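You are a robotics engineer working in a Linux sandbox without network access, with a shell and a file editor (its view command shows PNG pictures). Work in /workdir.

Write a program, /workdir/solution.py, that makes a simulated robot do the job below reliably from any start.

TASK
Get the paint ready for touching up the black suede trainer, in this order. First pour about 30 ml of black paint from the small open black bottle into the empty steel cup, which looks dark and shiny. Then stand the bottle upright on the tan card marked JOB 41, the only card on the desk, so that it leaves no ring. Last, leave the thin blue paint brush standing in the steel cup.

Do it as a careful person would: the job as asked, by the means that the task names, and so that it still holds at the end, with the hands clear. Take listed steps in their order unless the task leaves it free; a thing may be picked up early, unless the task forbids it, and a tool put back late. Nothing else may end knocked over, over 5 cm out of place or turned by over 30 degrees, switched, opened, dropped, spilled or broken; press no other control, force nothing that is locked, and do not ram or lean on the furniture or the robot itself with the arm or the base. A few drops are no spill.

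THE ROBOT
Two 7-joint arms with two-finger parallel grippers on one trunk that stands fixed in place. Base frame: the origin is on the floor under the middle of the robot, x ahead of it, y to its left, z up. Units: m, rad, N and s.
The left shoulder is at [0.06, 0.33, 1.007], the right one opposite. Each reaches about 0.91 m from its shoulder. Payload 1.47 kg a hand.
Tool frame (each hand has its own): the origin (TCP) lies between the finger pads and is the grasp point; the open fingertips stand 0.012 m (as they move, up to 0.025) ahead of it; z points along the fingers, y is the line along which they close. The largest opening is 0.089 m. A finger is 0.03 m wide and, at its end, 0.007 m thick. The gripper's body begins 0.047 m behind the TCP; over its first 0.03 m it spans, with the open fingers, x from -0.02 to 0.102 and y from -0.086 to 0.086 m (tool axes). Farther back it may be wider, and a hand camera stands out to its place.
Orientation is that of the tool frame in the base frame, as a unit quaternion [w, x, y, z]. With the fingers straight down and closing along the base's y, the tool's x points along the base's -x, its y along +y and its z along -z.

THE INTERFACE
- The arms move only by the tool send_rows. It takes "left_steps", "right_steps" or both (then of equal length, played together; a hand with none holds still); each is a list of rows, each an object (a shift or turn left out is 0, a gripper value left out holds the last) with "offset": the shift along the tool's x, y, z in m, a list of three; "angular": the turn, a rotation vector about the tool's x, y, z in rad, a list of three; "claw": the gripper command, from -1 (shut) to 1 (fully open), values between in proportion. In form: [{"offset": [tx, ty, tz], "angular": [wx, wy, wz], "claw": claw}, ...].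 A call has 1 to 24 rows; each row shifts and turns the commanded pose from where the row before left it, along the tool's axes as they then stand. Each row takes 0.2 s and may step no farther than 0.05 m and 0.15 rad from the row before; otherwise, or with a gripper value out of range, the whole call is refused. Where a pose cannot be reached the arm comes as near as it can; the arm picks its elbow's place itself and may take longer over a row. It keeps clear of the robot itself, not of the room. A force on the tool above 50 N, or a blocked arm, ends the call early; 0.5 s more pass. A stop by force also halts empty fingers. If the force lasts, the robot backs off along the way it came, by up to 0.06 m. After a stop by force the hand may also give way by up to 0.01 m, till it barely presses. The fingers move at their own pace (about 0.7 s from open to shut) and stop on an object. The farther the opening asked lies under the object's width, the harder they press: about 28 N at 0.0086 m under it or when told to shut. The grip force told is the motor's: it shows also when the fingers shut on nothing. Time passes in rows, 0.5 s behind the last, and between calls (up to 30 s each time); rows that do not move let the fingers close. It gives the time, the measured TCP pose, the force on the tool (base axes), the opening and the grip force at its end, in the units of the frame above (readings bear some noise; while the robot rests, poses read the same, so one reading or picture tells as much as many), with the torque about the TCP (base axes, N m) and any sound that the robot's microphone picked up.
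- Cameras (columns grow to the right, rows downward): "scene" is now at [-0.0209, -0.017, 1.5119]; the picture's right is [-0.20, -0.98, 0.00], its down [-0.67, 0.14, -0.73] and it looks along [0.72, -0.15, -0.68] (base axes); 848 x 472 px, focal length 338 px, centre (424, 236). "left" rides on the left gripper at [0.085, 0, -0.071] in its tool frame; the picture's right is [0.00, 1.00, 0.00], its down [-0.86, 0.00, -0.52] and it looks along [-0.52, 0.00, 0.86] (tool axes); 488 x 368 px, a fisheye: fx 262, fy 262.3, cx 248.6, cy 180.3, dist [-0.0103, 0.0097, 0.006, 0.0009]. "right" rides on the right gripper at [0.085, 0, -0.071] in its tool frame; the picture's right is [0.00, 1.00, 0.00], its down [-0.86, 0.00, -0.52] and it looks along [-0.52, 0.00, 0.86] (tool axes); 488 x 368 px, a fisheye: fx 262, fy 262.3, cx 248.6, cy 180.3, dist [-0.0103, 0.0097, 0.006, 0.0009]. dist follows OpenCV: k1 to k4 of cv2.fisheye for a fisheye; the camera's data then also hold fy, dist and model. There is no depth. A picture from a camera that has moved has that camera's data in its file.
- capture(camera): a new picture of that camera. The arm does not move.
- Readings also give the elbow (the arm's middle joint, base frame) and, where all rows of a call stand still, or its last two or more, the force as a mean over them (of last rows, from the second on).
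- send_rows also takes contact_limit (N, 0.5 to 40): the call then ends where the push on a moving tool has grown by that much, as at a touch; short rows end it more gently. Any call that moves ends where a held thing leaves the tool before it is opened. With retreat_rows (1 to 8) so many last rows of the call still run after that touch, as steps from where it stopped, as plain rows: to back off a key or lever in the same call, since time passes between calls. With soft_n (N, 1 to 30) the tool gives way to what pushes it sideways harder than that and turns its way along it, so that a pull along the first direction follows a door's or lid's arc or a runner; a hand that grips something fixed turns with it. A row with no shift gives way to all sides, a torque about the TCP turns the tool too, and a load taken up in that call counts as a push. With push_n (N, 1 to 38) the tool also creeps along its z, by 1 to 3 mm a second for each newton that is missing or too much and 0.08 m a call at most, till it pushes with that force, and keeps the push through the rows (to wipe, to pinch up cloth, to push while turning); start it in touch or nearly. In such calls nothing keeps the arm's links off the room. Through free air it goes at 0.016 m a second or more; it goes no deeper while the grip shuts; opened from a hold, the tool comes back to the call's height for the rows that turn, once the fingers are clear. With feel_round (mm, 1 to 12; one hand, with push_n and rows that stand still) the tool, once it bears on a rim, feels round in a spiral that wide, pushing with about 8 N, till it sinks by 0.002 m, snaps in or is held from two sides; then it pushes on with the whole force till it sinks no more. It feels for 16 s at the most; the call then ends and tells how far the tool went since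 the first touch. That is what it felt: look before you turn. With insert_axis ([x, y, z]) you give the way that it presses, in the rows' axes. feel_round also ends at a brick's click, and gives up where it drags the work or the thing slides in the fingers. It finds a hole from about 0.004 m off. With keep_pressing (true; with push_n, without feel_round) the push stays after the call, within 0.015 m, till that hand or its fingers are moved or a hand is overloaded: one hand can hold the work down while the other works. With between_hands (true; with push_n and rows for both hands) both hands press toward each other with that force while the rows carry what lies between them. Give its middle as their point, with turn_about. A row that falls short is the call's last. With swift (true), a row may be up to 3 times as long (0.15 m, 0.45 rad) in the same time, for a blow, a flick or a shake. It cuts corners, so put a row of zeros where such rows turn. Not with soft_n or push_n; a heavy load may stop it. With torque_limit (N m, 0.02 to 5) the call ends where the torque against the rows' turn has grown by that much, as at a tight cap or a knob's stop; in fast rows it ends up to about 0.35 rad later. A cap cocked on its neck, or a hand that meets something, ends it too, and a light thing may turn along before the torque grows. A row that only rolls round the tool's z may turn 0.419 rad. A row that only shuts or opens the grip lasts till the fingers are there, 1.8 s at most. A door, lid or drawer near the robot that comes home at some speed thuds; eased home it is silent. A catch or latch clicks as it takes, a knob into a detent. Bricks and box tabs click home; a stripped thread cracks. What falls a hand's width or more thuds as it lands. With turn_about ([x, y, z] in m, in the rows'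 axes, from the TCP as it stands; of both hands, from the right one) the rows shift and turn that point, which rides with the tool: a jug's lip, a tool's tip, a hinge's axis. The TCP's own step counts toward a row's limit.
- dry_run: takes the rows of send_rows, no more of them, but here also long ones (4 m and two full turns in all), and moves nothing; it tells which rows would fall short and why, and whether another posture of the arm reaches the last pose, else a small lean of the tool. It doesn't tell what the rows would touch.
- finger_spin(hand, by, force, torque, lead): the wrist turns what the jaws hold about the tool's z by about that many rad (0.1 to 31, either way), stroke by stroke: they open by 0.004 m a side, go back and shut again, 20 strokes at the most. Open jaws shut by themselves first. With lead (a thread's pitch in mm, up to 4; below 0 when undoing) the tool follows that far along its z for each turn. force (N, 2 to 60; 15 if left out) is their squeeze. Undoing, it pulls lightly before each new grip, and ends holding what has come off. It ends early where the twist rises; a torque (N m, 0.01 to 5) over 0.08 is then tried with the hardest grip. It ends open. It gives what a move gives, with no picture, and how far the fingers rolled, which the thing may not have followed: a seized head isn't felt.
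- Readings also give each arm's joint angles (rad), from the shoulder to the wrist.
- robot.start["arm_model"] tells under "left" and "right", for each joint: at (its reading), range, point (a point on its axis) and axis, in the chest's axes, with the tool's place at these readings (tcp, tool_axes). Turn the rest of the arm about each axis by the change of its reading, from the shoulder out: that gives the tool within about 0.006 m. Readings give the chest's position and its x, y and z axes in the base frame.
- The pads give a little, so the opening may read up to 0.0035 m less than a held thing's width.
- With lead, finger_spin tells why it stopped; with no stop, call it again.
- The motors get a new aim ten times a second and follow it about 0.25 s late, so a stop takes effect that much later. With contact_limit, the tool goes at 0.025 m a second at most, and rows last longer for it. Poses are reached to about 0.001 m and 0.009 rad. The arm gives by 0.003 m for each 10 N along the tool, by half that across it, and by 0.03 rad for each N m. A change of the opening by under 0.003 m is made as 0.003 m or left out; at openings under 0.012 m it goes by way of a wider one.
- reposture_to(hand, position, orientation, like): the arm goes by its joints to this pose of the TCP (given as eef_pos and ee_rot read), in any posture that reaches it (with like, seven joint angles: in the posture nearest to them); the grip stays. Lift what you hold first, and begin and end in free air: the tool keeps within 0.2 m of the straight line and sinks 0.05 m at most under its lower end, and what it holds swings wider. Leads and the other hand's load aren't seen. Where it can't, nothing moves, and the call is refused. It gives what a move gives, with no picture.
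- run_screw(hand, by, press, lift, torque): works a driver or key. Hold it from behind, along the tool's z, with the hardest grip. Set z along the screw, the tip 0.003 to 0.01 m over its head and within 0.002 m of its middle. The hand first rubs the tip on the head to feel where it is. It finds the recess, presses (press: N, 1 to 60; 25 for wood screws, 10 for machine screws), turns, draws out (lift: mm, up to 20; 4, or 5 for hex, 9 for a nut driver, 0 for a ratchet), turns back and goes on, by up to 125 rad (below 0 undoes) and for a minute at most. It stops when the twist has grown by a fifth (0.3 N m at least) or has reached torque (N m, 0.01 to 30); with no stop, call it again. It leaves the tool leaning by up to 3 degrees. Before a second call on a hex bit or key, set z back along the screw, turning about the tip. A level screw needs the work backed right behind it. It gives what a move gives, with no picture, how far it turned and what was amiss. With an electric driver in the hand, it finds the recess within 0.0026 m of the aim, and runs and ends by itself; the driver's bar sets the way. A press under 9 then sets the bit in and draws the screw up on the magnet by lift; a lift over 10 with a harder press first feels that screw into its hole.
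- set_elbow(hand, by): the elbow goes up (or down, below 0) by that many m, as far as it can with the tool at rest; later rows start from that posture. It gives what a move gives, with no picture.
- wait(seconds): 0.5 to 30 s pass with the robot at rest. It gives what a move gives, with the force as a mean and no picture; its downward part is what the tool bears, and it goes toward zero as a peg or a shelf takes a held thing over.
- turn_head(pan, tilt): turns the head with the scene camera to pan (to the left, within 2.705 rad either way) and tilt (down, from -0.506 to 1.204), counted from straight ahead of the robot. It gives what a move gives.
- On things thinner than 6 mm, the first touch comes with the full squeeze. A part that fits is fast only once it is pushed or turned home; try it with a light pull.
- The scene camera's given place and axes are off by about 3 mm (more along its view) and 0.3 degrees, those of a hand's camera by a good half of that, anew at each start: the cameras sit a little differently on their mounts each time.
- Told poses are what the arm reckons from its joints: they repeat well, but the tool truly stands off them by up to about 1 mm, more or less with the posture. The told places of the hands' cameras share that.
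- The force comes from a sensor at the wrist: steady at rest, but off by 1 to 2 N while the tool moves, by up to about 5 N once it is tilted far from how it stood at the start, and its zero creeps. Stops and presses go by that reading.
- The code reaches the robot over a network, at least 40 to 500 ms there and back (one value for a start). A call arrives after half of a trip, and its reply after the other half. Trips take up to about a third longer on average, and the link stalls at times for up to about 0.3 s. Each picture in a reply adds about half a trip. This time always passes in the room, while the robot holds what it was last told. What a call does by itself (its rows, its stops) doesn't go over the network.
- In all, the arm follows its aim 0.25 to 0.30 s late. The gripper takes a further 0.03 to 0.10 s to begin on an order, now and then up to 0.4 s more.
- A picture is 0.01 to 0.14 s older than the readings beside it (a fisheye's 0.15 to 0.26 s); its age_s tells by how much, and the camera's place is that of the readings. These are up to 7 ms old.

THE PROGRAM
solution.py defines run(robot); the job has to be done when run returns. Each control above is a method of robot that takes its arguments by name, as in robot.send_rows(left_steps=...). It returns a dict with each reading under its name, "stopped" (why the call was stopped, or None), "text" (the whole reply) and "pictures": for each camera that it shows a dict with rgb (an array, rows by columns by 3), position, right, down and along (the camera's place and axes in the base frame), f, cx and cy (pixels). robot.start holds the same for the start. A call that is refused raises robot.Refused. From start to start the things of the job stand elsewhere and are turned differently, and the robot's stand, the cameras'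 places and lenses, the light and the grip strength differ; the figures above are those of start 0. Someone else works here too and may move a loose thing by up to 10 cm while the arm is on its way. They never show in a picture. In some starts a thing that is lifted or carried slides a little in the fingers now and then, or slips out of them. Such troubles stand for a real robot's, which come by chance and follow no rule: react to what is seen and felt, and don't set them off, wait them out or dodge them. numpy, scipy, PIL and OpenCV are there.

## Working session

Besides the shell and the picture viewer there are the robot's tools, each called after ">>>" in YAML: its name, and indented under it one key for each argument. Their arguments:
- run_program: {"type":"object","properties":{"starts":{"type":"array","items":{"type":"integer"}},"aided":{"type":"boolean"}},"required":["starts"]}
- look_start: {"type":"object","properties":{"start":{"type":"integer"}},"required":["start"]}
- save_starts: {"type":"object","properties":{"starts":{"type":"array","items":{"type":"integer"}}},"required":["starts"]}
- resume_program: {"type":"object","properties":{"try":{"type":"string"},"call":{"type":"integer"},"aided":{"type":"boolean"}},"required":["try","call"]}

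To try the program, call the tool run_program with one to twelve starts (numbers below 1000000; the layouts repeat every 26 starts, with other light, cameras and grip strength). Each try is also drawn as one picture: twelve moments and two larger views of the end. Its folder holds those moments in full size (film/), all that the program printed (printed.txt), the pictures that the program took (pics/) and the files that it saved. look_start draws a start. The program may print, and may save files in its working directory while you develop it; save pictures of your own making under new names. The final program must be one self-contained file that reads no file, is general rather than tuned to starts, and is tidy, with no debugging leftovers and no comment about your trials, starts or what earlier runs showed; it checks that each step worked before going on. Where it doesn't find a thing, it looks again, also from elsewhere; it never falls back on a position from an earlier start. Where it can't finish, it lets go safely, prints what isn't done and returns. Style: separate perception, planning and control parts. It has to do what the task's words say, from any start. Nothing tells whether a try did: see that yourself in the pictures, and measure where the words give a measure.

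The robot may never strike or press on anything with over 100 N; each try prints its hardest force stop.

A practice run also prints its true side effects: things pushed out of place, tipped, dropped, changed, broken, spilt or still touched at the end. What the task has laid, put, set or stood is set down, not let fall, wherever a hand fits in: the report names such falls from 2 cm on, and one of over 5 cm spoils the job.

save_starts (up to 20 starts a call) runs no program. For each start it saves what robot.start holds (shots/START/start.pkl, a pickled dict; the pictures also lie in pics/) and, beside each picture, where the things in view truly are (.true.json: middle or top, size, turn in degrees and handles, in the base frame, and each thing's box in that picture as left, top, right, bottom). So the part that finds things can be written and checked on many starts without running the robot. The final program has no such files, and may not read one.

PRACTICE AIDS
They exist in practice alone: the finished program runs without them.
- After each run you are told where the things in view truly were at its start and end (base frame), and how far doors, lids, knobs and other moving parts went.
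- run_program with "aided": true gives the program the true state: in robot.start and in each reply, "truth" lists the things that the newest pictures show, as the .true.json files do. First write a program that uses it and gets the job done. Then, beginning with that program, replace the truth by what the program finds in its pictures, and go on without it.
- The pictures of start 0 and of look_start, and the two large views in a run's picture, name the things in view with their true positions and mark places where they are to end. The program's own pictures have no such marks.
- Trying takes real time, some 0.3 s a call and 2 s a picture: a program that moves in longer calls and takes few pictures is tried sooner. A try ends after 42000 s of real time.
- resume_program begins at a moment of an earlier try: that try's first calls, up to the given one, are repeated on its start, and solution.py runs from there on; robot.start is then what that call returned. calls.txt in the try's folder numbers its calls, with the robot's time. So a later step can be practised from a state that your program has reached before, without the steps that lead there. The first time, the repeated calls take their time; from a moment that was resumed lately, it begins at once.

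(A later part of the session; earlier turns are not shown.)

View /workdir/runs/002_start1/pics/000_scene.png

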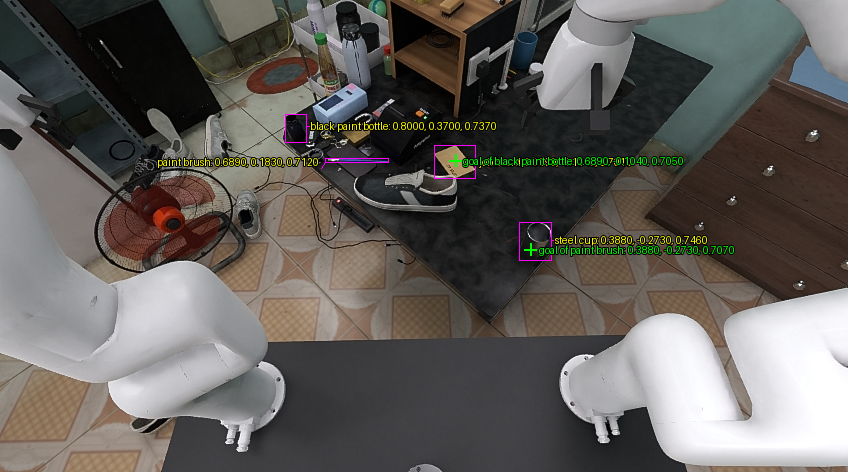

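```bash
cd /workdir; mkdir -p dev; cat > dev/tab.py <<'E'
import json,pickle,glob,numpy as np
for s in range(40):
    T={}
    for c in ['scene','left','right']:
        for t in json.load(open(f'shots/{s}/pics/000_{c}.true.json'))['things']:
            T.setdefault(t['name'],t); T[t['name']].setdefault('in',[]).append(c[0])
    d=pickle.load(open(f'shots/{s}/start.pkl','rb'))
    print(s,'L',d['left_eef_pos'],'R',d['right_eef_pos'],d['head pan, tilt'], 'f',d['pictures']['scene']['f'],d['pictures']['left']['f'], d['chest position'])
    for n in ['black paint bottle','steel cup','job board','paint brush','suede trainer','black paint cap']:
        if n in T:
            t=T[n]; print('    %-20s'%n,t['centre'],t['size'],t['yaw'],t['tilt'],t['foot_top_z'],''.join(t['in']))
    for n in T:
        if n not in ['black paint bottle','steel cup','job board','paint brush','suede trainer','black paint cap']: print('  ++',T[n])
E
python3 dev/tab.py | head -200
```

```text
0 L [0.3699, 0.1294, 1.1169] R [0.419, -0.1952, 1.0762] [-0.206, 0.75] f 338.1 262.0 [0.0, 0.0002, 1.0069]
    black paint bottle   [0.544, 0.384, 0.737] [0.048, 0.048, 0.074] 101.0 0 [0.7, 0.774] slr
    steel cup            [0.73, -0.335, 0.746] [0.054, 0.052, 0.092] 158.0 0 [0.7, 0.792] slr
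    job board            [0.826, -0.113, 0.701] [0.075, 0.11, 0.002] 148.0 0 [0.7, 0.702] slr
    paint brush          [0.558, 0.117, 0.712] [0.185, 0.008, 0.007] 131.0 22 [0.707, 0.717] slr
    suede trainer        [0.569, -0.075, 0.756] [0.282, 0.096, 0.113] 125.0 0 [0.7, 0.813] slr
    black paint cap      [0.49, 0.215, 0.709] [0.043, 0.043, 0.018] 15.0 180 [0.7, 0.718] slr
1 L [0.4474, 0.671, 1.038] R [0.4066, -0.2218, 1.0977] [-0.017, 1.035] f 358.5 262.0 [0.0, -0.0002, 1.0071]
    black paint bottle   [0.8, 0.37, 0.737] [0.048, 0.048, 0.074] -45.0 0 [0.7, 0.774] slr
    steel cup            [0.388, -0.273, 0.746] [0.054, 0.052, 0.092] 48.0 0 [0.7, 0.792] slr
    job board            [0.689, -0.104, 0.701] [0.075, 0.11, 0.002] 117.0 0 [0.7, 0.702] slr
    paint brush          [0.689, 0.183, 0.712] [0.185, 0.008, 0.007] 86.0 22 [0.707, 0.717] slr
2 L [0.3716, 0.1231, 1.0788] R [0.4302, -0.172, 1.0569] [0.37, 1.0] f 281.7 262.0 [0.0001, -0.0, 1.007]
    black paint bottle   [0.8, 0.441, 0.737] [0.048, 0.048, 0.074] -45.0 0 [0.7, 0.774] slr
    steel cup            [0.506, -0.225, 0.746] [0.054, 0.052, 0.092] -148.0 0 [0.7, 0.792] slr
    job board            [0.773, -0.237, 0.701] [0.075, 0.11, 0.002] -150.0 0 [0.7, 0.702] slr
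    paint brush          [0.689, 0.254, 0.712] [0.185, 0.008, 0.007] 86.0 22 [0.707, 0.717] slr
    suede trainer        [0.562, 0.11, 0.756] [0.282, 0.096, 0.113] 80.0 0 [0.7, 0.813] slr
3 L [0.456, 0.0796, 1.0324] R [0.4108, -0.2133, 1.0476] [-0.072, 0.707] f 356.4 262.0 [-0.0, -0.0, 1.007]
    black paint bottle   [0.532, 0.322, 0.737] [0.048, 0.048, 0.074] -175.0 0 [0.7, 0.774] slr
    steel cup            [0.686, -0.335, 0.746] [0.054, 0.052, 0.092] -175.0 0 [0.7, 0.792] slr
    job board            [0.781, -0.172, 0.701] [0.075, 0.11, 0.002] -75.0 0 [0.7, 0.702] slr
    paint brush          [0.558, 0.067, 0.712] [0.185, 0.008, 0.007] 131.0 22 [0.707, 0.717] slr
    suede trainer        [0.569, -0.125, 0.756] [0.282, 0.096, 0.113] 125.0 0 [0.7, 0.813] slr
    black paint cap      [0.49, 0.165, 0.709] [0.043, 0.043, 0.018] 15.0 180 [0.7, 0.718] slr
  ++ {'name': 'phone', 'centre': [0.554, 0.085, 0.704], 'size': [0.078, 0.148, 0.008], 'yaw': 1.0, 'tilt': 0, 'foot_top_z': [0.7, 0.708], 'box': [346, 318, 403, 347], 'in': ['s', 'l', 'r']}
  ++ {'name': 'padlock key', 'centre': [0.582, 0.149, 0.713], 'handles': [[0.578, 0.149, 0.713]], 'moves': 'turns', 'axis': [1.0, -0.05, 0.0], 'pivot': [0.596, 0.148, 0.713], 'now': -0.0, 'shut_open': [0.0, 90.0], 'box': [347, 319, 355, 327], 'in': ['s', 'l', 'r']}
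  ++ {'name': 'motorbike key', 'centre': [0.51, 0.193, 0.705], 'size': [0.098, 0.028, 0.01], 'yaw': 170.0, 'tilt': 0, 'foot_top_z': [0.7, 0.71], 'box': [324, 332, 341, 367], 'in': ['s', 'l', 'r']}
  ++ {'name': 'empty sachet', 'centre': [0.615, 0.086, 0.701], 'corners': [[0.629, 0.109, 0.7], [0.599, 0.108, 0.7], [0.6, 0.063, 0.7], [0.63, 0.064, 0.7]], 'top_z': 0.701, 'own_corners': [[0.6, 0.063, 0.7], [0.63, 0.064, 0.7], [0.629, 0.109, 0.7], [0.599, 0.108, 0.7]], 'lies_open': 1.0, 'box': [367, 310, 384, 320], 'in': ['s', 'l', 'r']}
  ++ {'name': 'brass key', 'centre': [0.565, 0.209, 0.706], 'moves': 'turns', 'axis': [0.0, 0.0, 1.0], 'pivot': [0.557, 0.217, 0.706], 'now': -0.0, 'shut_open': [-100.0, 100.0], 'box': [323, 326, 336, 336], 'in': ['s', 'l', 'r']}
  ++ {'name': 'key remote', 'centre': [0.526, 0.238, 0.707], 'size': [0.078, 0.038, 0.014], 'yaw': 46.0, 'tilt': 0, 'foot_top_z': [0.7, 0.713], 'box': [302, 333, 327, 355], 'in': ['s', 'l', 'r']}
  ++ {'name': 'padlock', 'centre': [0.632, 0.147, 0.711], 'size': [0.07, 0.064, 0.023], 'yaw': -3.0, 'tilt': 3, 'foot_top_z': [0.698, 0.724], 'box': [340, 296, 367, 321], 'in': ['s', 'l', 'r']}
  ++ {'name': 'sauce cap', 'centre': [0.697, 0.336, 0.902], 'size': [0.034, 0.034, 0.018], 'yaw': -78.0, 'tilt': 0, 'foot_top_z': [0.893, 0.911], 'box': [265, 238, 280, 252], 'in': ['s', 'l', 'r']}
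  ++ {'name': 'key bunch', 'centre': [0.569, 0.225, 0.703], 'size': [0.033, 0.032, 0.003], 'yaw': 0.0, 'tilt': 0, 'foot_top_z': [0.702, 0.705], 'in': ['s', 'l', 'r']}
  ++ {'name': 'drawer key', 'centre': [0.568, 0.222, 0.701], 'moves': 'turns', 'axis': [0.0, 0.0, 1.0], 'pivot': [0.561, 0.214, 0.701], 'now': 0.0, 'shut_open': [-100.0, 100.0], 'in': ['s', 'l', 'r']}
4 L [0.4547, 0.0874, 1.0307] R [0.4338, -0.2694, 1.0231] [-0.169, 0.691] f 325.9 262.0 [0.0001, -0.0002, 1.0069]
    black paint bottle   [0.6, 0.344, 0.737] [0.048, 0.048, 0.074] -69.0 0 [0.7, 0.774] slr
    steel cup            [0.557, -0.474, 0.746] [0.054, 0.052, 0.092] 33.0 0 [0.7, 0.792] slr
    job board            [0.889, -0.256, 0.701] [0.075, 0.11, 0.002] 135.0 0 [0.7, 0.702] slr
    paint brush          [0.558, 0.067, 0.712] [0.185, 0.008, 0.007] 131.0 22 [0.707, 0.717] slr
    suede trainer        [0.569, -0.125, 0.756] [0.282, 0.096, 0.113] 125.0 0 [0.7, 0.813] slr
    black paint cap      [0.49, 0.165, 0.709] [0.043, 0.043, 0.018] 15.0 180 [0.7, 0.718] slr
  ++ {'name': 'phone', 'centre': [0.554, 0.085, 0.704], 'size': [0.078, 0.148, 0.008], 'yaw': 1.0, 'tilt': 0, 'foot_top_z': [0.7, 0.708], 'box': [331, 317, 384, 348], 'in': ['s', 'l', 'r']}
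  ++ {'name': 'padlock key', 'centre': [0.582, 0.149, 0.713], 'handles': [[0.578, 0.149, 0.713]], 'moves': 'turns', 'axis': [1.0, -0.05, 0.0], 'pivot': [0.596, 0.148, 0.713], 'now': -0.0, 'shut_open': [0.0, 90.0], 'box': [331, 321, 339, 329], 'in': ['s', 'l', 'r']}
  ++ {'name': 'motorbike key', 'centre': [0.51, 0.193, 0.705], 'size': [0.098, 0.028, 0.01], 'yaw': 170.0, 'tilt': 0, 'foot_top_z': [0.7, 0.71], 'box': [312, 335, 326, 369], 'in': ['s', 'l', 'r']}
  ++ {'name': 'brass key', 'centre': [0.565, 0.209, 0.706], 'moves': 'turns', 'axis': [0.0, 0.0, 1.0], 'pivot': [0.557, 0.217, 0.706], 'now': -0.0, 'shut_open': [-100.0, 100.0], 'box': [309, 329, 320, 340], 'in': ['s', 'l', 'r']}
  ++ {'name': 'key remote', 'centre': [0.526, 0.238, 0.707], 'size': [0.078, 0.038, 0.014], 'yaw': 46.0, 'tilt': 0, 'foot_top_z': [0.7, 0.713], 'box': [290, 338, 313, 358], 'in': ['s', 'l', 'r']}
  ++ {'name': 'empty sachet', 'centre': [0.615, 0.086, 0.701], 'corners': [[0.629, 0.109, 0.7], [0.599, 0.108, 0.7], [0.6, 0.063, 0.7], [0.63, 0.064, 0.7]], 'top_z': 0.701, 'own_corners': [[0.6, 0.063, 0.7], [0.63, 0.064, 0.7], [0.629, 0.109, 0.7], [0.599, 0.108, 0.7]], 'lies_open': 1.0, 'box': [349, 311, 365, 321], 'in': ['s', 'l', 'r']}
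  ++ {'name': 'padlock', 'centre': [0.632, 0.147, 0.711], 'size': [0.07, 0.064, 0.023], 'yaw': -3.0, 'tilt': 3, 'foot_top_z': [0.698, 0.724], 'box': [324, 300, 348, 324], 'in': ['s', 'l', 'r']}
  ++ {'name': 'sauce cap', 'centre': [0.697, 0.336, 0.902], 'size': [0.034, 0.034, 0.018], 'yaw': -78.0, 'tilt': 0, 'foot_top_z': [0.893, 0.911], 'box': [247, 253, 262, 266], 'in': ['s', 'l', 'r']}
  ++ {'name': 'key bunch', 'centre': [0.569, 0.225, 0.703], 'size': [0.033, 0.032, 0.003], 'yaw': 0.0, 'tilt': 0, 'foot_top_z': [0.702, 0.705], 'in': ['s', 'l', 'r']}
  ++ {'name': 'drawer key', 'centre': [0.568, 0.222, 0.701], 'moves': 'turns', 'axis': [0.0, 0.0, 1.0], 'pivot': [0.561, 0.214, 0.701], 'now': 0.0, 'shut_open': [-100.0, 100.0], 'in': ['s', 'l', 'r']}
5 L [0.4549, 0.0864, 1.0333] R [0.4084, -0.2179, 1.0423] [0.086, 0.73] f 327.2 262.0 [-0.0, -0.0002, 1.0069]
    black paint bottle   [0.521, 0.324, 0.737] [0.048, 0.048, 0.074] -91.0 0 [0.7, 0.774] slr
    steel cup            [0.582, -0.33, 0.746] [0.054, 0.052, 0.092] -43.0 0 [0.7, 0.792] slr
    job board            [0.772, -0.182, 0.701] [0.075, 0.11, 0.002] 155.0 0 [0.7, 0.702] slr
    paint brush          [0.558, 0.067, 0.712] [0.185, 0.008, 0.007] 131.0 22 [0.707, 0.717] slr
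    suede trainer        [0.569, -0.125, 0.756] [0.282, 0.096, 0.113] 125.0 0 [0.7, 0.813] slr
    black paint cap      [0.49, 0.165, 0.709] [0.043, 0.043, 0.018] 15.0 180 [0.7, 0.718] slr
  ++ {'name': 'phone', 'centre': [0.554, 0.085, 0.704], 'size': [0.078, 0.148, 0.008], 'yaw': 1.0, 'tilt': 0, 'foot_top_z': [0.7, 0.708], 'box': [388, 297, 440, 322], 'in': ['s', 'l', 'r']}
  ++ {'name': 'padlock key', 'centre': [0.582, 0.149, 0.713], 'handles': [[0.578, 0.149, 0.713]], 'moves': 'turns', 'axis': [1.0, -0.05, 0.0], 'pivot': [0.596, 0.148, 0.713], 'now': -0.0, 'shut_open': [0.0, 90.0], 'box': [390, 295, 398, 302], 'in': ['s', 'l', 'r']}
  ++ {'name': 'motorbike key', 'centre': [0.51, 0.193, 0.705], 'size': [0.098, 0.028, 0.01], 'yaw': 170.0, 'tilt': 0, 'foot_top_z': [0.7, 0.71], 'box': [368, 305, 384, 334], 'in': ['s', 'l', 'r']}
  ++ {'name': 'brass key', 'centre': [0.565, 0.209, 0.706], 'moves': 'turns', 'axis': [0.0, 0.0, 1.0], 'pivot': [0.557, 0.217, 0.706], 'now': -0.0, 'shut_open': [-100.0, 100.0], 'box': [368, 299, 380, 307], 'in': ['s', 'l', 'r']}
  ++ {'name': 'key remote', 'centre': [0.526, 0.238, 0.707], 'size': [0.078, 0.038, 0.014], 'yaw': 46.0, 'tilt': 0, 'foot_top_z': [0.7, 0.713], 'box': [351, 303, 371, 323], 'in': ['s', 'l', 'r']}
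  ++ {'name': 'empty sachet', 'centre': [0.615, 0.086, 0.701], 'corners': [[0.629, 0.109, 0.7], [0.599, 0.108, 0.7], [0.6, 0.063, 0.7], [0.63, 0.064, 0.7]], 'top_z': 0.701, 'own_corners': [[0.6, 0.063, 0.7], [0.63, 0.064, 0.7], [0.629, 0.109, 0.7], [0.599, 0.108, 0.7]], 'lies_open': 1.0, 'box': [408, 290, 424, 298], 'in': ['s', 'l', 'r']}
  ++ {'name': 'padlock', 'centre': [0.632, 0.147, 0.711], 'size': [0.07, 0.064, 0.023], 'yaw': -3.0, 'tilt': 3, 'foot_top_z': [0.698, 0.724], 'box': [385, 275, 409, 297], 'in': ['s', 'l', 'r']}
  ++ {'name': 'sauce cap', 'centre': [0.697, 0.336, 0.902], 'size': [0.034, 0.034, 0.018], 'yaw': -78.0, 'tilt': 0, 'foot_top_z': [0.893, 0.911], 'box': [326, 216, 339, 228], 'in': ['s', 'l', 'r']}
  ++ {'name': 'key bunch', 'centre': [0.569, 0.225, 0.703], 'size': [0.033, 0.032, 0.003], 'yaw': 0.0, 'tilt': 0, 'foot_top_z': [0.702, 0.705], 'in': ['s', 'l', 'r']}
  ++ {'name': 'drawer key', 'centre': [0.568, 0.222, 0.701], 'moves': 'turns', 'axis': [0.0, 0.0, 1.0], 'pivot': [0.561, 0.214, 0.701], 'now': 0.0, 'shut_open': [-100.0, 100.0], 'in': ['s', 'l', 'r']}
6 L [0.4256, 0.1825, 1.0561] R [0.4082, -0.2179, 1.0389] [-0.194, 0.838] f 307.6 262.0 [-0.0001, 0.0001, 1.007]
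    black paint bottle   [0.504, 0.378, 0.737] [0.048, 0.048, 0.074] 0.0 0 [0.7, 0.774] slr
    steel cup            [0.551, -0.327, 0.746] [0.054, 0.052, 0.092] -157.0 0 [0.7, 0.792] slr
    job board            [0.874, -0.053, 0.701] [0.075, 0.11, 0.002] -54.0 0 [0.7, 0.702] slr
    paint brush          [0.558, 0.167, 0.712] [0.185, 0.008, 0.007] 131.0 22 [0.707, 0.717] slr
    suede trainer        [0.569, -0.025, 0.756] [0.282, 0.096, 0.113] 125.0 0 [0.7, 0.813] slr
    black paint cap      [0.49, 0.265, 0.709] [0.043, 0.043, 0.018] 15.0 180 [0.7, 0.718] slr
  ++ {'name': 'phone', 'centre': [0.554, 0.185, 0.704], 'size': [0.078, 0.148, 0.008], 'yaw': 1.0, 'tilt': 0, 'foot_top_z': [0.7, 0.708], 'box': [299, 269, 349, 298], 'in': ['s', 'l', 'r']}
  ++ {'name': 'motorbike key', 'centre': [0.51, 0.293, 0.705], 'size': [0.098, 0.028, 0.01], 'yaw': 170.0, 'tilt': 0, 'foot_top_z': [0.7, 0.71], 'box': [281, 286, 294, 317], 'in': ['s', 'l', 'r']}
  ++ {'name': 'padlock key', 'centre': [0.582, 0.249, 0.713], 'handles': [[0.578, 0.249, 0.713]], 'moves': 'turns', 'axis': [1.0, -0.05, 0.0], 'pivot': [0.596, 0.248, 0.713], 'now': -0.0, 'shut_open': [0.0, 90.0], 'box': [299, 273, 306, 281], 'in': ['s', 'l', 'r']}
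  ++ {'name': 'key remote', 'centre': [0.526, 0.338, 0.707], 'size': [0.078, 0.038, 0.014], 'yaw': 46.0, 'tilt': 0, 'foot_top_z': [0.7, 0.713], 'box': [260, 289, 282, 307], 'in': ['s', 'l', 'r']}
  ++ {'name': 'brass key', 'centre': [0.565, 0.309, 0.706], 'moves': 'turns', 'axis': [0.0, 0.0, 1.0], 'pivot': [0.557, 0.317, 0.706], 'now': -0.0, 'shut_open': [-100.0, 100.0], 'box': [278, 281, 290, 290], 'in': ['s', 'l', 'r']}
  ++ {'name': 'sauce cap', 'centre': [0.697, 0.436, 0.902], 'size': [0.034, 0.034, 0.018], 'yaw': -78.0, 'tilt': 0, 'foot_top_z': [0.893, 0.911], 'box': [209, 210, 223, 222], 'in': ['s', 'l', 'r']}
  ++ {'name': 'empty sachet', 'centre': [0.615, 0.186, 0.701], 'corners': [[0.629, 0.209, 0.7], [0.599, 0.208, 0.7], [0.6, 0.163, 0.7], [0.63, 0.164, 0.7]], 'top_z': 0.701, 'own_corners': [[0.6, 0.163, 0.7], [0.63, 0.164, 0.7], [0.629, 0.209, 0.7], [0.599, 0.208, 0.7]], 'lies_open': 1.0, 'box': [318, 263, 332, 273], 'in': ['s', 'l', 'r']}
  ++ {'name': 'padlock', 'centre': [0.632, 0.247, 0.711], 'size': [0.07, 0.064, 0.023], 'yaw': -3.0, 'tilt': 3, 'foot_top_z': [0.698, 0.724], 'box': [292, 254, 316, 276], 'in': ['s', 'l', 'r']}
  ++ {'name': 'key bunch', 'centre': [0.569, 0.325, 0.703], 'size': [0.033, 0.032, 0.003], 'yaw': 0.0, 'tilt': 0, 'foot_top_z': [0.702, 0.705], 'in': ['s', 'l', 'r']}
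  ++ {'name': 'stud box lid', 'centre': [0.595, 0.36, 0.728], 'size': [0.057, 0.075, 0.011], 'yaw': 1.0, 'tilt': 90, 'foot_top_z': [0.7, 0.757], 'box': [248, 270, 279, 285], 'in': ['s', 'l', 'r']}
7 L [0.3819, 0.0873, 1.1007] R [0.3861, -0.2543, 1.0525] [0.04, 0.674] f 290.4 262.0 [0.0001, 0.0, 1.0069]
    black paint bottle   [0.53, 0.377, 0.737] [0.048, 0.048, 0.074] 164.0 0 [0.7, 0.774] slr
    steel cup            [0.509, -0.343, 0.746] [0.054, 0.052, 0.092] -54.0 0 [0.7, 0.792] slr
    job board            [0.848, -0.091, 0.701] [0.075, 0.11, 0.002] 139.0 0 [0.7, 0.702] slr
    paint brush          [0.558, 0.117, 0.712] [0.185, 0.008, 0.007] 131.0 22 [0.707, 0.717] slr
    suede trainer        [0.569, -0.075, 0.756] [0.282, 0.096, 0.113] 125.0 0 [0.7, 0.813] slr
    black paint cap      [0.49, 0.215, 0.709] [0.043, 0.043, 0.018] 15.0 180 [0.7, 0.718] slr
  ++ {'name': 'phone', 'centre': [0.554, 0.135, 0.704], 'size': [0.078, 0.148, 0.008], 'yaw': 1.0, 'tilt': 0, 'foot_top_z': [0.7, 0.708], 'box': [367, 310, 414, 331], 'in': ['s', 'l', 'r']}
  ++ {'name': 'motorbike key', 'centre': [0.51, 0.243, 0.705], 'size': [0.098, 0.028, 0.01], 'yaw': 170.0, 'tilt': 0, 'foot_top_z': [0.7, 0.71], 'box': [348, 317, 364, 345], 'in': ['s', 'l', 'r']}
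8 L [0.4599, 0.0512, 1.0028] R [0.4556, -0.3613, 1.0559] [0.136, 0.953] f 343.2 262.0 [-0.0001, -0.0001, 1.007]
    black paint bottle   [0.504, 0.278, 0.737] [0.048, 0.048, 0.074] 0.0 0 [0.7, 0.774] slr
    steel cup            [0.667, -0.444, 0.746] [0.054, 0.052, 0.092] -94.0 0 [0.7, 0.792] slr
    job board            [0.772, -0.243, 0.701] [0.075, 0.11, 0.002] 20.0 0 [0.7, 0.702] slr
    paint brush          [0.558, 0.067, 0.712] [0.185, 0.008, 0.007] 131.0 22 [0.707, 0.717] slr
    suede trainer        [0.569, -0.125, 0.756] [0.282, 0.096, 0.113] 125.0 0 [0.7, 0.813] slr
< truncated lines 102-104 >
...'turns', 'axis': [1.0, -0.05, 0.0], 'pivot': [0.596, 0.148, 0.713], 'now': -0.0, 'shut_open': [0.0, 90.0], 'box': [403, 212, 410, 219], 'in': ['s', 'l', 'r']}
  ++ {'name': 'motorbike key', 'centre': [0.51, 0.193, 0.705], 'size': [0.098, 0.028, 0.01], 'yaw': 170.0, 'tilt': 0, 'foot_top_z': [0.7, 0.71], 'box': [380, 222, 396, 250], 'in': ['s', 'l', 'r']}
  ++ {'name': 'empty sachet', 'centre': [0.615, 0.086, 0.701], 'corners': [[0.629, 0.109, 0.7], [0.599, 0.108, 0.7], [0.6, 0.063, 0.7], [0.63, 0.064, 0.7]], 'top_z': 0.701, 'own_corners': [[0.6, 0.063, 0.7], [0.63, 0.064, 0.7], [0.629, 0.109, 0.7], [0.599, 0.108, 0.7]], 'lies_open': 1.0, 'box': [422, 208, 438, 217], 'in': ['s', 'l', 'r']}
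  ++ {'name': 'find button', 'centre': [0.524, 0.234, 0.714], 'handles': [[0.523, 0.235, 0.715]], 'moves': 'slides', 'axis': [0.0, 0.0, -1.0], 'now': -0.0, 'shut_open': [0.0, 0.001], 'in': ['s', 'l', 'r']}
  ++ {'name': 'padlock', 'centre': [0.632, 0.147, 0.711], 'size': [0.07, 0.064, 0.023], 'yaw': -3.0, 'tilt': 3, 'foot_top_z': [0.698, 0.724], 'box': [397, 192, 423, 215], 'in': ['s', 'l', 'r']}
  ++ {'name': 'brass key', 'centre': [0.565, 0.209, 0.706], 'moves': 'turns', 'axis': [0.0, 0.0, 1.0], 'pivot': [0.557, 0.217, 0.706], 'now': -0.0, 'shut_open': [-100.0, 100.0], 'box': [380, 216, 393, 223], 'in': ['s', 'l', 'r']}
  ++ {'name': 'key remote', 'centre': [0.526, 0.238, 0.707], 'size': [0.078, 0.038, 0.014], 'yaw': 46.0, 'tilt': 0, 'foot_top_z': [0.7, 0.713], 'box': [363, 218, 383, 239], 'in': ['s', 'l', 'r']}
  ++ {'name': 'ticket button', 'centre': [0.754, -0.002, 0.801], 'handles': [[0.754, -0.002, 0.804]], 'moves': 'slides', 'axis': [0.0, 0.0, -1.0], 'now': -0.0, 'shut_open': [0.0, 0.002], 'in': ['s', 'l', 'r']}
  ++ {'name': 'drawer key', 'centre': [0.568, 0.222, 0.701], 'moves': 'turns', 'axis': [0.0, 0.0, 1.0], 'pivot': [0.561, 0.214, 0.701], 'now': 0.0, 'shut_open': [-100.0, 100.0], 'in': ['s', 'l', 'r']}
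9 L [0.4481, 0.1156, 1.0545] R [0.4249, -0.183, 1.0365] [0.211, 1.03] f 348.1 262.0 [-0.0002, 0.0002, 1.0071]
    black paint bottle   [0.547, 0.395, 0.737] [0.048, 0.048, 0.074] 173.0 0 [0.7, 0.774] slr
    steel cup            [0.729, -0.302, 0.746] [0.054, 0.052, 0.092] 79.0 0 [0.7, 0.792] slr
    job board            [0.774, -0.16, 0.701] [0.075, 0.11, 0.002] 86.0 0 [0.7, 0.702] slr
    paint brush          [0.558, 0.117, 0.712] [0.185, 0.008, 0.007] 131.0 22 [0.707, 0.717] slr
    suede trainer        [0.569, -0.075, 0.756] [0.282, 0.096, 0.113] 125.0 0 [0.7, 0.813] slr
    black paint cap      [0.49, 0.215, 0.709] [0.043, 0.043, 0.018] 15.0 180 [0.7, 0.718] slr
  ++ {'name': 'phone', 'centre': [0.554, 0.135, 0.704], 'size': [0.078, 0.148, 0.008], 'yaw': 1.0, 'tilt': 0, 'foot_top_z': [0.7, 0.708], 'box': [399, 183, 455, 212], 'in': ['s', 'l', 'r']}
  ++ {'name': 'padlock key', 'centre': [0.582, 0.199, 0.713], 'handles': [[0.578, 0.199, 0.713]], 'moves': 'turns', 'axis': [1.0, -0.05, 0.0], 'pivot': [0.596, 0.198, 0.713], 'now': -0.0, 'shut_open': [0.0, 90.0], 'box': [403, 180, 411, 187], 'in': ['s', 'l', 'r']}
  ++ {'name': 'motorbike key', 'centre': [0.51, 0.243, 0.705], 'size': [0.098, 0.028, 0.01], 'yaw': 170.0, 'tilt': 0, 'foot_top_z': [0.7, 0.71], 'box': [378, 189, 396, 216], 'in': ['s', 'l', 'r']}
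  ++ {'name': 'empty sachet', 'centre': [0.615, 0.136, 0.701], 'corners': [[0.629, 0.159, 0.7], [0.599, 0.158, 0.7], [0.6, 0.113, 0.7], [0.63, 0.114, 0.7]], 'top_z': 0.701, 'own_corners': [[0.6, 0.113, 0.7], [0.63, 0.114, 0.7], [0.629, 0.159, 0.7], [0.599, 0.158, 0.7]], 'lies_open': 1.0, 'box': [423, 177, 440, 187], 'in': ['s', 'l', 'r']}
  ++ {'name': 'brass key', 'centre': [0.565, 0.259, 0.706], 'moves': 'turns', 'axis': [0.0, 0.0, 1.0], 'pivot': [0.557, 0.267, 0.706], 'now': -0.0, 'shut_open': [-100.0, 100.0], 'box': [381, 183, 393, 190], 'in': ['s', 'l', 'r']}
  ++ {'name': 'padlock', 'centre': [0.632, 0.197, 0.711], 'size': [0.07, 0.064, 0.023], 'yaw': -3.0, 'tilt': 3, 'foot_top_z': [0.698, 0.724], 'box': [398, 159, 426, 184], 'in': ['s', 'l', 'r']}
  ++ {'name': 'sauce cap', 'centre': [0.697, 0.386, 0.902], 'size': [0.034, 0.034, 0.018], 'yaw': -78.0, 'tilt': 0, 'foot_top_z': [0.893, 0.911], 'box': [338, 85, 353, 99], 'in': ['s', 'l', 'r']}
  ++ {'name': 'key remote', 'centre': [0.526, 0.288, 0.707], 'size': [0.078, 0.038, 0.014], 'yaw': 46.0, 'tilt': 0, 'foot_top_z': [0.7, 0.713], 'box': [362, 184, 382, 205], 'in': ['s', 'l', 'r']}
  ++ {'name': 'ticket button', 'centre': [0.754, 0.048, 0.801], 'handles': [[0.754, 0.048, 0.804]], 'moves': 'slides', 'axis': [0.0, 0.0, -1.0], 'now': -0.0, 'shut_open': [0.0, 0.002], 'box': [468, 124, 476, 129], 'in': ['s', 'l', 'r']}
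  ++ {'name': 'key bunch', 'centre': [0.569, 0.275, 0.703], 'size': [0.033, 0.032, 0.003], 'yaw': 0.0, 'tilt': 0, 'foot_top_z': [0.702, 0.705], 'in': ['s', 'l', 'r']}
10 L [0.3715, 0.1247, 1.0871] R [0.4088, -0.2171, 1.0617] [-0.049, 0.826] f 355.6 262.0 [0.0001, -0.0001, 1.0071]
    black paint bottle   [0.504, 0.328, 0.737] [0.048, 0.048, 0.074] 0.0 0 [0.7, 0.774] slr
    steel cup            [0.725, -0.4, 0.746] [0.054, 0.052, 0.092] -46.0 0 [0.7, 0.792] slr
    job board            [0.802, -0.101, 0.701] [0.075, 0.11, 0.002] -137.0 0 [0.7, 0.702] slr
    paint brush          [0.558, 0.117, 0.712] [0.185, 0.008, 0.007] 131.0 22 [0.707, 0.717] slr
    suede trainer        [0.569, -0.075, 0.756] [0.282, 0.096, 0.113] 125.0 0 [0.7, 0.813] slr
    black paint cap      [0.49, 0.215, 0.709] [0.043, 0.043, 0.018] 15.0 180 [0.7, 0.718] slr
  ++ {'name': 'phone', 'centre': [0.554, 0.135, 0.704], 'size': [0.078, 0.148, 0.008], 'yaw': 1.0, 'tilt': 0, 'foot_top_z': [0.7, 0.708], 'box': [334, 269, 389, 296], 'in': ['s', 'l', 'r']}
  ++ {'name': 'motorbike key', 'centre': [0.51, 0.243, 0.705], 'size': [0.098, 0.028, 0.01], 'yaw': 170.0, 'tilt': 0, 'foot_top_z': [0.7, 0.71], 'box': [313, 282, 329, 314], 'in': ['s', 'l', 'r']}
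  ++ {'name': 'padlock key', 'centre': [0.582, 0.199, 0.713], 'handles': [[0.578, 0.199, 0.713]], 'moves': 'turns', 'axis': [1.0, -0.05, 0.0], 'pivot': [0.596, 0.198, 0.713], 'now': -0.0, 'shut_open': [0.0, 90.0], 'box': [335, 269, 343, 277], 'in': ['s', 'l', 'r']}
  ++ {'name': 'key remote', 'centre': [0.526, 0.288, 0.707], 'size': [0.078, 0.038, 0.014], 'yaw': 46.0, 'tilt': 0, 'foot_top_z': [0.7, 0.713], 'box': [292, 282, 315, 303], 'in': ['s', 'l', 'r']}
  ++ {'name': 'brass key', 'centre': [0.565, 0.259, 0.706], 'moves': 'turns', 'axis': [0.0, 0.0, 1.0], 'pivot': [0.557, 0.267, 0.706], 'now': -0.0, 'shut_open': [-100.0, 100.0], 'box': [311, 275, 324, 285], 'in': ['s', 'l', 'r']}
11 L [0.3628, 0.1495, 1.1192] R [0.3396, -0.1934, 1.1196] [0.264, 1.065] f 374.5 262.0 [0.0001, -0.0, 1.007]
    black paint bottle   [0.542, 0.368, 0.737] [0.048, 0.048, 0.074] -87.0 0 [0.7, 0.774] slr
    steel cup            [0.613, -0.294, 0.746] [0.054, 0.052, 0.092] -35.0 0 [0.7, 0.792] slr
    job board            [0.831, -0.115, 0.701] [0.075, 0.11, 0.002] -52.0 0 [0.7, 0.702] slr
    paint brush          [0.558, 0.117, 0.712] [0.185, 0.008, 0.007] 131.0 22 [0.707, 0.717] slr
    black paint cap      [0.49, 0.215, 0.709] [0.043, 0.043, 0.018] 15.0 180 [0.7, 0.718] slr
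12 L [0.4464, 0.122, 1.0598] R [0.3307, -0.2099, 1.1276] [0.079, 0.904] f 316.2 262.0 [0.0001, 0.0002, 1.0069]
    black paint bottle   [0.561, 0.397, 0.737] [0.048, 0.048, 0.074] 87.0 0 [0.7, 0.774] slr
    steel cup            [0.625, -0.433, 0.746] [0.054, 0.052, 0.092] 175.0 0 [0.7, 0.792] slr
    job board            [0.822, -0.192, 0.701] [0.075, 0.11, 0.002] 10.0 0 [0.7, 0.702] slr
    paint brush          [0.558, 0.117, 0.712] [0.185, 0.008, 0.007] 131.0 22 [0.707, 0.717] slr
    suede trainer        [0.569, -0.075, 0.756] [0.282, 0.096, 0.113] 125.0 0 [0.7, 0.813] slr
    black paint cap      [0.49, 0.215, 0.709] [0.043, 0.043, 0.018] 15.0 180 [0.7, 0.718] slr
  ++ {'name': 'phone', 'centre': [0.554, 0.135, 0.704], 'size': [0.078, 0.148, 0.008], 'yaw': 1.0, 'tilt': 0, 'foot_top_z': [0.7, 0.708], 'box': [372, 234, 422, 257], 'in': ['s', 'l', 'r']}
  ++ {'name': 'padlock key', 'centre': [0.582, 0.199, 0.713], 'handles': [[0.578, 0.199, 0.713]], 'moves': 'turns', 'axis': [1.0, -0.05, 0.0], 'pivot': [0.596, 0.198, 0.713], 'now': -0.0, 'shut_open': [0.0, 90.0], 'box': [374, 232, 381, 239], 'in': ['s', 'l', 'r']}
  ++ {'name': 'motorbike key', 'centre': [0.51, 0.243, 0.705], 'size': [0.098, 0.028, 0.01], 'yaw': 170.0, 'tilt': 0, 'foot_top_z': [0.7, 0.71], 'box': [353, 242, 368, 268], 'in': ['s', 'l', 'r']}
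  ++ {'name': 'sauce cap', 'centre': [0.697, 0.386, 0.902], 'size': [0.034, 0.034, 0.018], 'yaw': -78.0, 'tilt': 0, 'foot_top_z': [0.893, 0.911], 'box': [308, 155, 322, 167], 'in': ['s', 'l', 'r']}
  ++ {'name': 'empty sachet', 'centre': [0.615, 0.136, 0.701], 'corners': [[0.629, 0.159, 0.7], [0.599, 0.158, 0.7], [0.6, 0.113, 0.7], [0.63, 0.114, 0.7]], 'top_z': 0.701, 'own_corners': [[0.6, 0.113, 0.7], [0.63, 0.114, 0.7], [0.629, 0.159, 0.7], [0.599, 0.158, 0.7]], 'lies_open': 1.0, 'box': [392, 228, 407, 235], 'in': ['s', 'l', 'r']}
  ++ {'name': 'brass key', 'centre': [0.565, 0.259, 0.706], 'moves': 'turns', 'axis': [0.0, 0.0, 1.0], 'pivot': [0.557, 0.267, 0.706], 'now': -0.0, 'shut_open': [-100.0, 100.0], 'box': [354, 236, 365, 243], 'in': ['s', 'l', 'r']}
  ++ {'name': 'key remote', 'centre': [0.526, 0.288, 0.707], 'size': [0.078, 0.038, 0.014], 'yaw': 46.0, 'tilt': 0, 'foot_top_z': [0.7, 0.713], 'box': [337, 240, 356, 258], 'in': ['s', 'l', 'r']}
  ++ {'name': 'padlock', 'centre': [0.632, 0.197, 0.711], 'size': [0.07, 0.064, 0.023], 'yaw': -3.0, 'tilt': 3, 'foot_top_z': [0.698, 0.724], 'box': [369, 214, 393, 235], 'in': ['s', 'l', 'r']}
  ++ {'name': 'key bunch', 'centre': [0.569, 0.275, 0.703], 'size': [0.033, 0.032, 0.003], 'yaw': 0.0, 'tilt': 0, 'foot_top_z': [0.702, 0.705], 'in': ['s', 'l', 'r']}
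  ++ {'name': 'stud box lid', 'centre': [0.595, 0.31, 0.728], 'size': [0.057, 0.075, 0.011], 'yaw': 1.0, 'tilt': 90, 'foot_top_z': [0.7, 0.757], 'box': [330, 221, 356, 235], 'in': ['s', 'l', 'r']}
13 L [0.3502, 0.6063, 1.0464] R [0.3503, -0.1741, 1.1146] [0.106, 0.853] f 311.1 262.0 [0.0001, 0.0001, 1.007]
    black paint bottle   [0.871, 0.441, 0.737] [0.048, 0.048, 0.074] -45.0 0 [0.7, 0.774] slr
    steel cup            [0.455, -0.21, 0.746] [0.054, 0.052, 0.092] -31.0 0 [0.7, 0.792] slr
    job board            [0.851, -0.249, 0.701] [0.075, 0.11, 0.002] 170.0 0 [0.7, 0.702] slr
    paint brush          [0.76, 0.253, 0.712] [0.185, 0.008, 0.007] 86.0 22 [0.707, 0.717] slr
14 L [0.3739, 0.1162, 1.1111] R [0.3594, -0.1552, 1.1309] [0.077, 0.789] f 375.0 262.0 [-0.0001, 0.0001, 1.007]
    black paint bottle   [0.594, 0.396, 0.737] [0.048, 0.048, 0.074] 142.0 0 [0.7, 0.774] slr
    steel cup            [0.541, -0.33, 0.746] [0.054, 0.052, 0.092] 156.0 0 [0.7, 0.792] slr
    job board            [0.891, -0.199, 0.701] [0.075, 0.11, 0.002] 142.0 0 [0.7, 0.702] slr
    paint brush          [0.558, 0.117, 0.712] [0.185, 0.008, 0.007] 131.0 22 [0.707, 0.717] slr
    black paint cap      [0.49, 0.215, 0.709] [0.043, 0.043, 0.018] 15.0 180 [0.7, 0.718] slr
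  ++ {'name': 'phone', 'centre': [0.554, 0.135, 0.704], 'size': [0.078, 0.148, 0.008], 'yaw': 1.0, 'tilt': 0, 'foot_top_z': [0.7, 0.708], 'box': [363, 282, 421, 310], 'in': ['s', 'l', 'r']}
15 L [0.4966, 0.1039, 1.0469] R [0.4202, -0.1932, 1.0589] [-0.113, 0.805] f 288.7 262.0 [-0.0001, 0.0001, 1.0071]
    black paint bottle   [0.618, 0.344, 0.737] [0.048, 0.048, 0.074] -117.0 0 [0.7, 0.774] slr
    steel cup            [0.665, -0.359, 0.746] [0.054, 0.052, 0.092] 99.0 0 [0.7, 0.792] slr
    job board            [0.878, -0.137, 0.701] [0.075, 0.11, 0.002] -100.0 0 [0.7, 0.702] slr
    paint brush          [0.558, 0.067, 0.712] [0.185, 0.008, 0.007] 131.0 22 [0.707, 0.717] slr
    suede trainer        [0.569, -0.125, 0.756] [0.282, 0.096, 0.113] 125.0 0 [0.7, 0.813] slr
    black paint cap      [0.49, 0.165, 0.709] [0.043, 0.043, 0.018] 15.0 180 [0.7, 0.718] slr
  ++ {'name': 'sauce cap', 'centre': [0.697, 0.336, 0.902], 'size': [0.034, 0.034, 0.018], 'yaw': -78.0, 'tilt': 0, 'foot_top_z': [0.893, 0.911], 'box': [284, 209, 297, 220], 'in': ['s', 'l', 'r']}
  ++ {'name': 'padlock key', 'centre': [0.582, 0.149, 0.713], 'handles': [[0.578, 0.149, 0.713]], 'moves': 'turns', 'axis': [1.0, -0.05, 0.0], 'pivot': [0.596, 0.148, 0.713], 'now': -0.0, 'shut_open': [0.0, 90.0], 'in': ['s', 'l', 'r']}
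  ++ {'name': 'phone', 'centre': [0.554, 0.085, 0.704], 'size': [0.078, 0.148, 0.008], 'yaw': 1.0, 'tilt': 0, 'foot_top_z': [0.7, 0.708], 'box': [356, 270, 401, 294], 'in': ['s', 'l', 'r']}
  ++ {'name': 'motorbike key', 'centre': [0.51, 0.193, 0.705], 'size': [0.098, 0.028, 0.01], 'yaw': 170.0, 'tilt': 0, 'foot_top_z': [0.7, 0.71], 'box': [340, 283, 351, 309], 'in': ['s', 'l', 'r']}
  ++ {'name': 'padlock', 'centre': [0.632, 0.147, 0.711], 'size': [0.07, 0.064, 0.023], 'yaw': -3.0, 'tilt': 3, 'foot_top_z': [0.698, 0.724], 'box': [350, 254, 371, 274], 'in': ['s', 'l', 'r']}
  ++ {'name': 'unlock button', 'centre': [0.532, 0.242, 0.714], 'handles': [[0.531, 0.243, 0.715]], 'moves': 'slides', 'axis': [0.0, 0.0, -1.0], 'now': -0.0, 'shut_open': [0.0, 0.001], 'in': ['s', 'l', 'r']}
  ++ {'name': 'brass key', 'centre': [0.565, 0.209, 0.706], 'moves': 'turns', 'axis': [0.0, 0.0, 1.0], 'pivot': [0.557, 0.217, 0.706], 'now': -0.0, 'shut_open': [-100.0, 100.0], 'in': ['s', 'l', 'r']}
  ++ {'name': 'empty sachet', 'centre': [0.615, 0.086, 0.701], 'corners': [[0.629, 0.109, 0.7], [0.599, 0.108, 0.7], [0.6, 0.063, 0.7], [0.63, 0.064, 0.7]], 'top_z': 0.701, 'own_corners': [[0.6, 0.063, 0.7], [0.63, 0.064, 0.7], [0.629, 0.109, 0.7], [0.599, 0.108, 0.7]], 'lies_open': 1.0, 'box': [372, 264, 385, 272], 'in': ['s', 'l', 'r']}
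  ++ {'name': 'key remote', 'centre': [0.526, 0.238, 0.707], 'size': [0.078, 0.038, 0.014], 'yaw': 46.0, 'tilt': 0, 'foot_top_z': [0.7, 0.713], 'box': [321, 284, 341, 300], 'in': ['s', 'l', 'r']}
  ++ {'name': 'stud box lid', 'centre': [0.595, 0.26, 0.728], 'size': [0.057, 0.075, 0.011], 'yaw': 1.0, 'tilt': 90, 'foot_top_z': [0.7, 0.757], 'box': [312, 266, 338, 279], 'in': ['s', 'l', 'r']}
16 L [0.3855, 0.0672, 1.0972] R [0.4068, -0.2204, 1.0617] [-0.314, 1.011] f 303.3 262.0 [0.0002, -0.0001, 1.0071]
    black paint bottle   [0.504, 0.328, 0.737] [0.048, 0.048, 0.074] 0.0 0 [0.7, 0.774] slr
    steel cup            [0.679, -0.411, 0.746] [0.054, 0.052, 0.092] 29.0 0 [0.7, 0.792] slr
    job board            [0.88, -0.184, 0.701] [0.075, 0.11, 0.002] 32.0 0 [0.7, 0.702] slr
    paint brush          [0.558, 0.117, 0.712] [0.185, 0.008, 0.007] 131.0 22 [0.707, 0.717] slr
    suede trainer        [0.569, -0.075, 0.756] [0.282, 0.096, 0.113] 125.0 0 [0.7, 0.813] slr
    black paint cap      [0.49, 0.215, 0.709] [0.043, 0.043, 0.018] 15.0 180 [0.7, 0.718] slrTraceback (most recent call last):
  File "/workdir/dev/tab.py", line 13, in <module>
    if n not in ['black paint bottle','steel cup','job board','paint brush','suede trainer','black paint cap']: print('  ++',T[n])
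                                                                                                                ~~~~~^^^^^^^^^^^^^
BrokenPipeError: [Errno 32] Broken pipe
```

```bash
cd /workdir; cat > dev/mont.py <<'E'
import sys,cv2,numpy as np
def mont(files,cols,out,scale=1.0,labels=None):
    ims=[]
    for i,f in enumerate(files):
        im=cv2.imread(f) if isinstance(f,str) else f.copy()
        if scale!=1: im=cv2.resize(im,None,fx=scale,fy=scale,interpolation=cv2.INTER_AREA if scale<1 else cv2.INTER_CUBIC)
        if labels: cv2.putText(im,str(labels[i]),(3,14),0,0.5,(0,255,255),1,cv2.LINE_AA)
        ims.append(im)
    h=max(i.shape[0] for i in ims);w=max(i.shape[1] for i in ims)
    rows=(len(ims)+cols-1)//cols
    M=np.zeros((rows*h,cols*w,3),np.uint8)
    for i,im in enumerate(ims): M[i//cols*h:i//cols*h+im.shape[0],i%cols*w:i%cols*w+im.shape[1]]=im
    cv2.imwrite(out,M)
E
python3 -c "
import sys; sys.path.insert(0,'dev')
from mont import *
mont([f'shots/{s}/pics/000_scene.png' for s in range(2,8)],2,'dev/m.png',1,list(range(2,8)))
"
```

```text
(no output)
```

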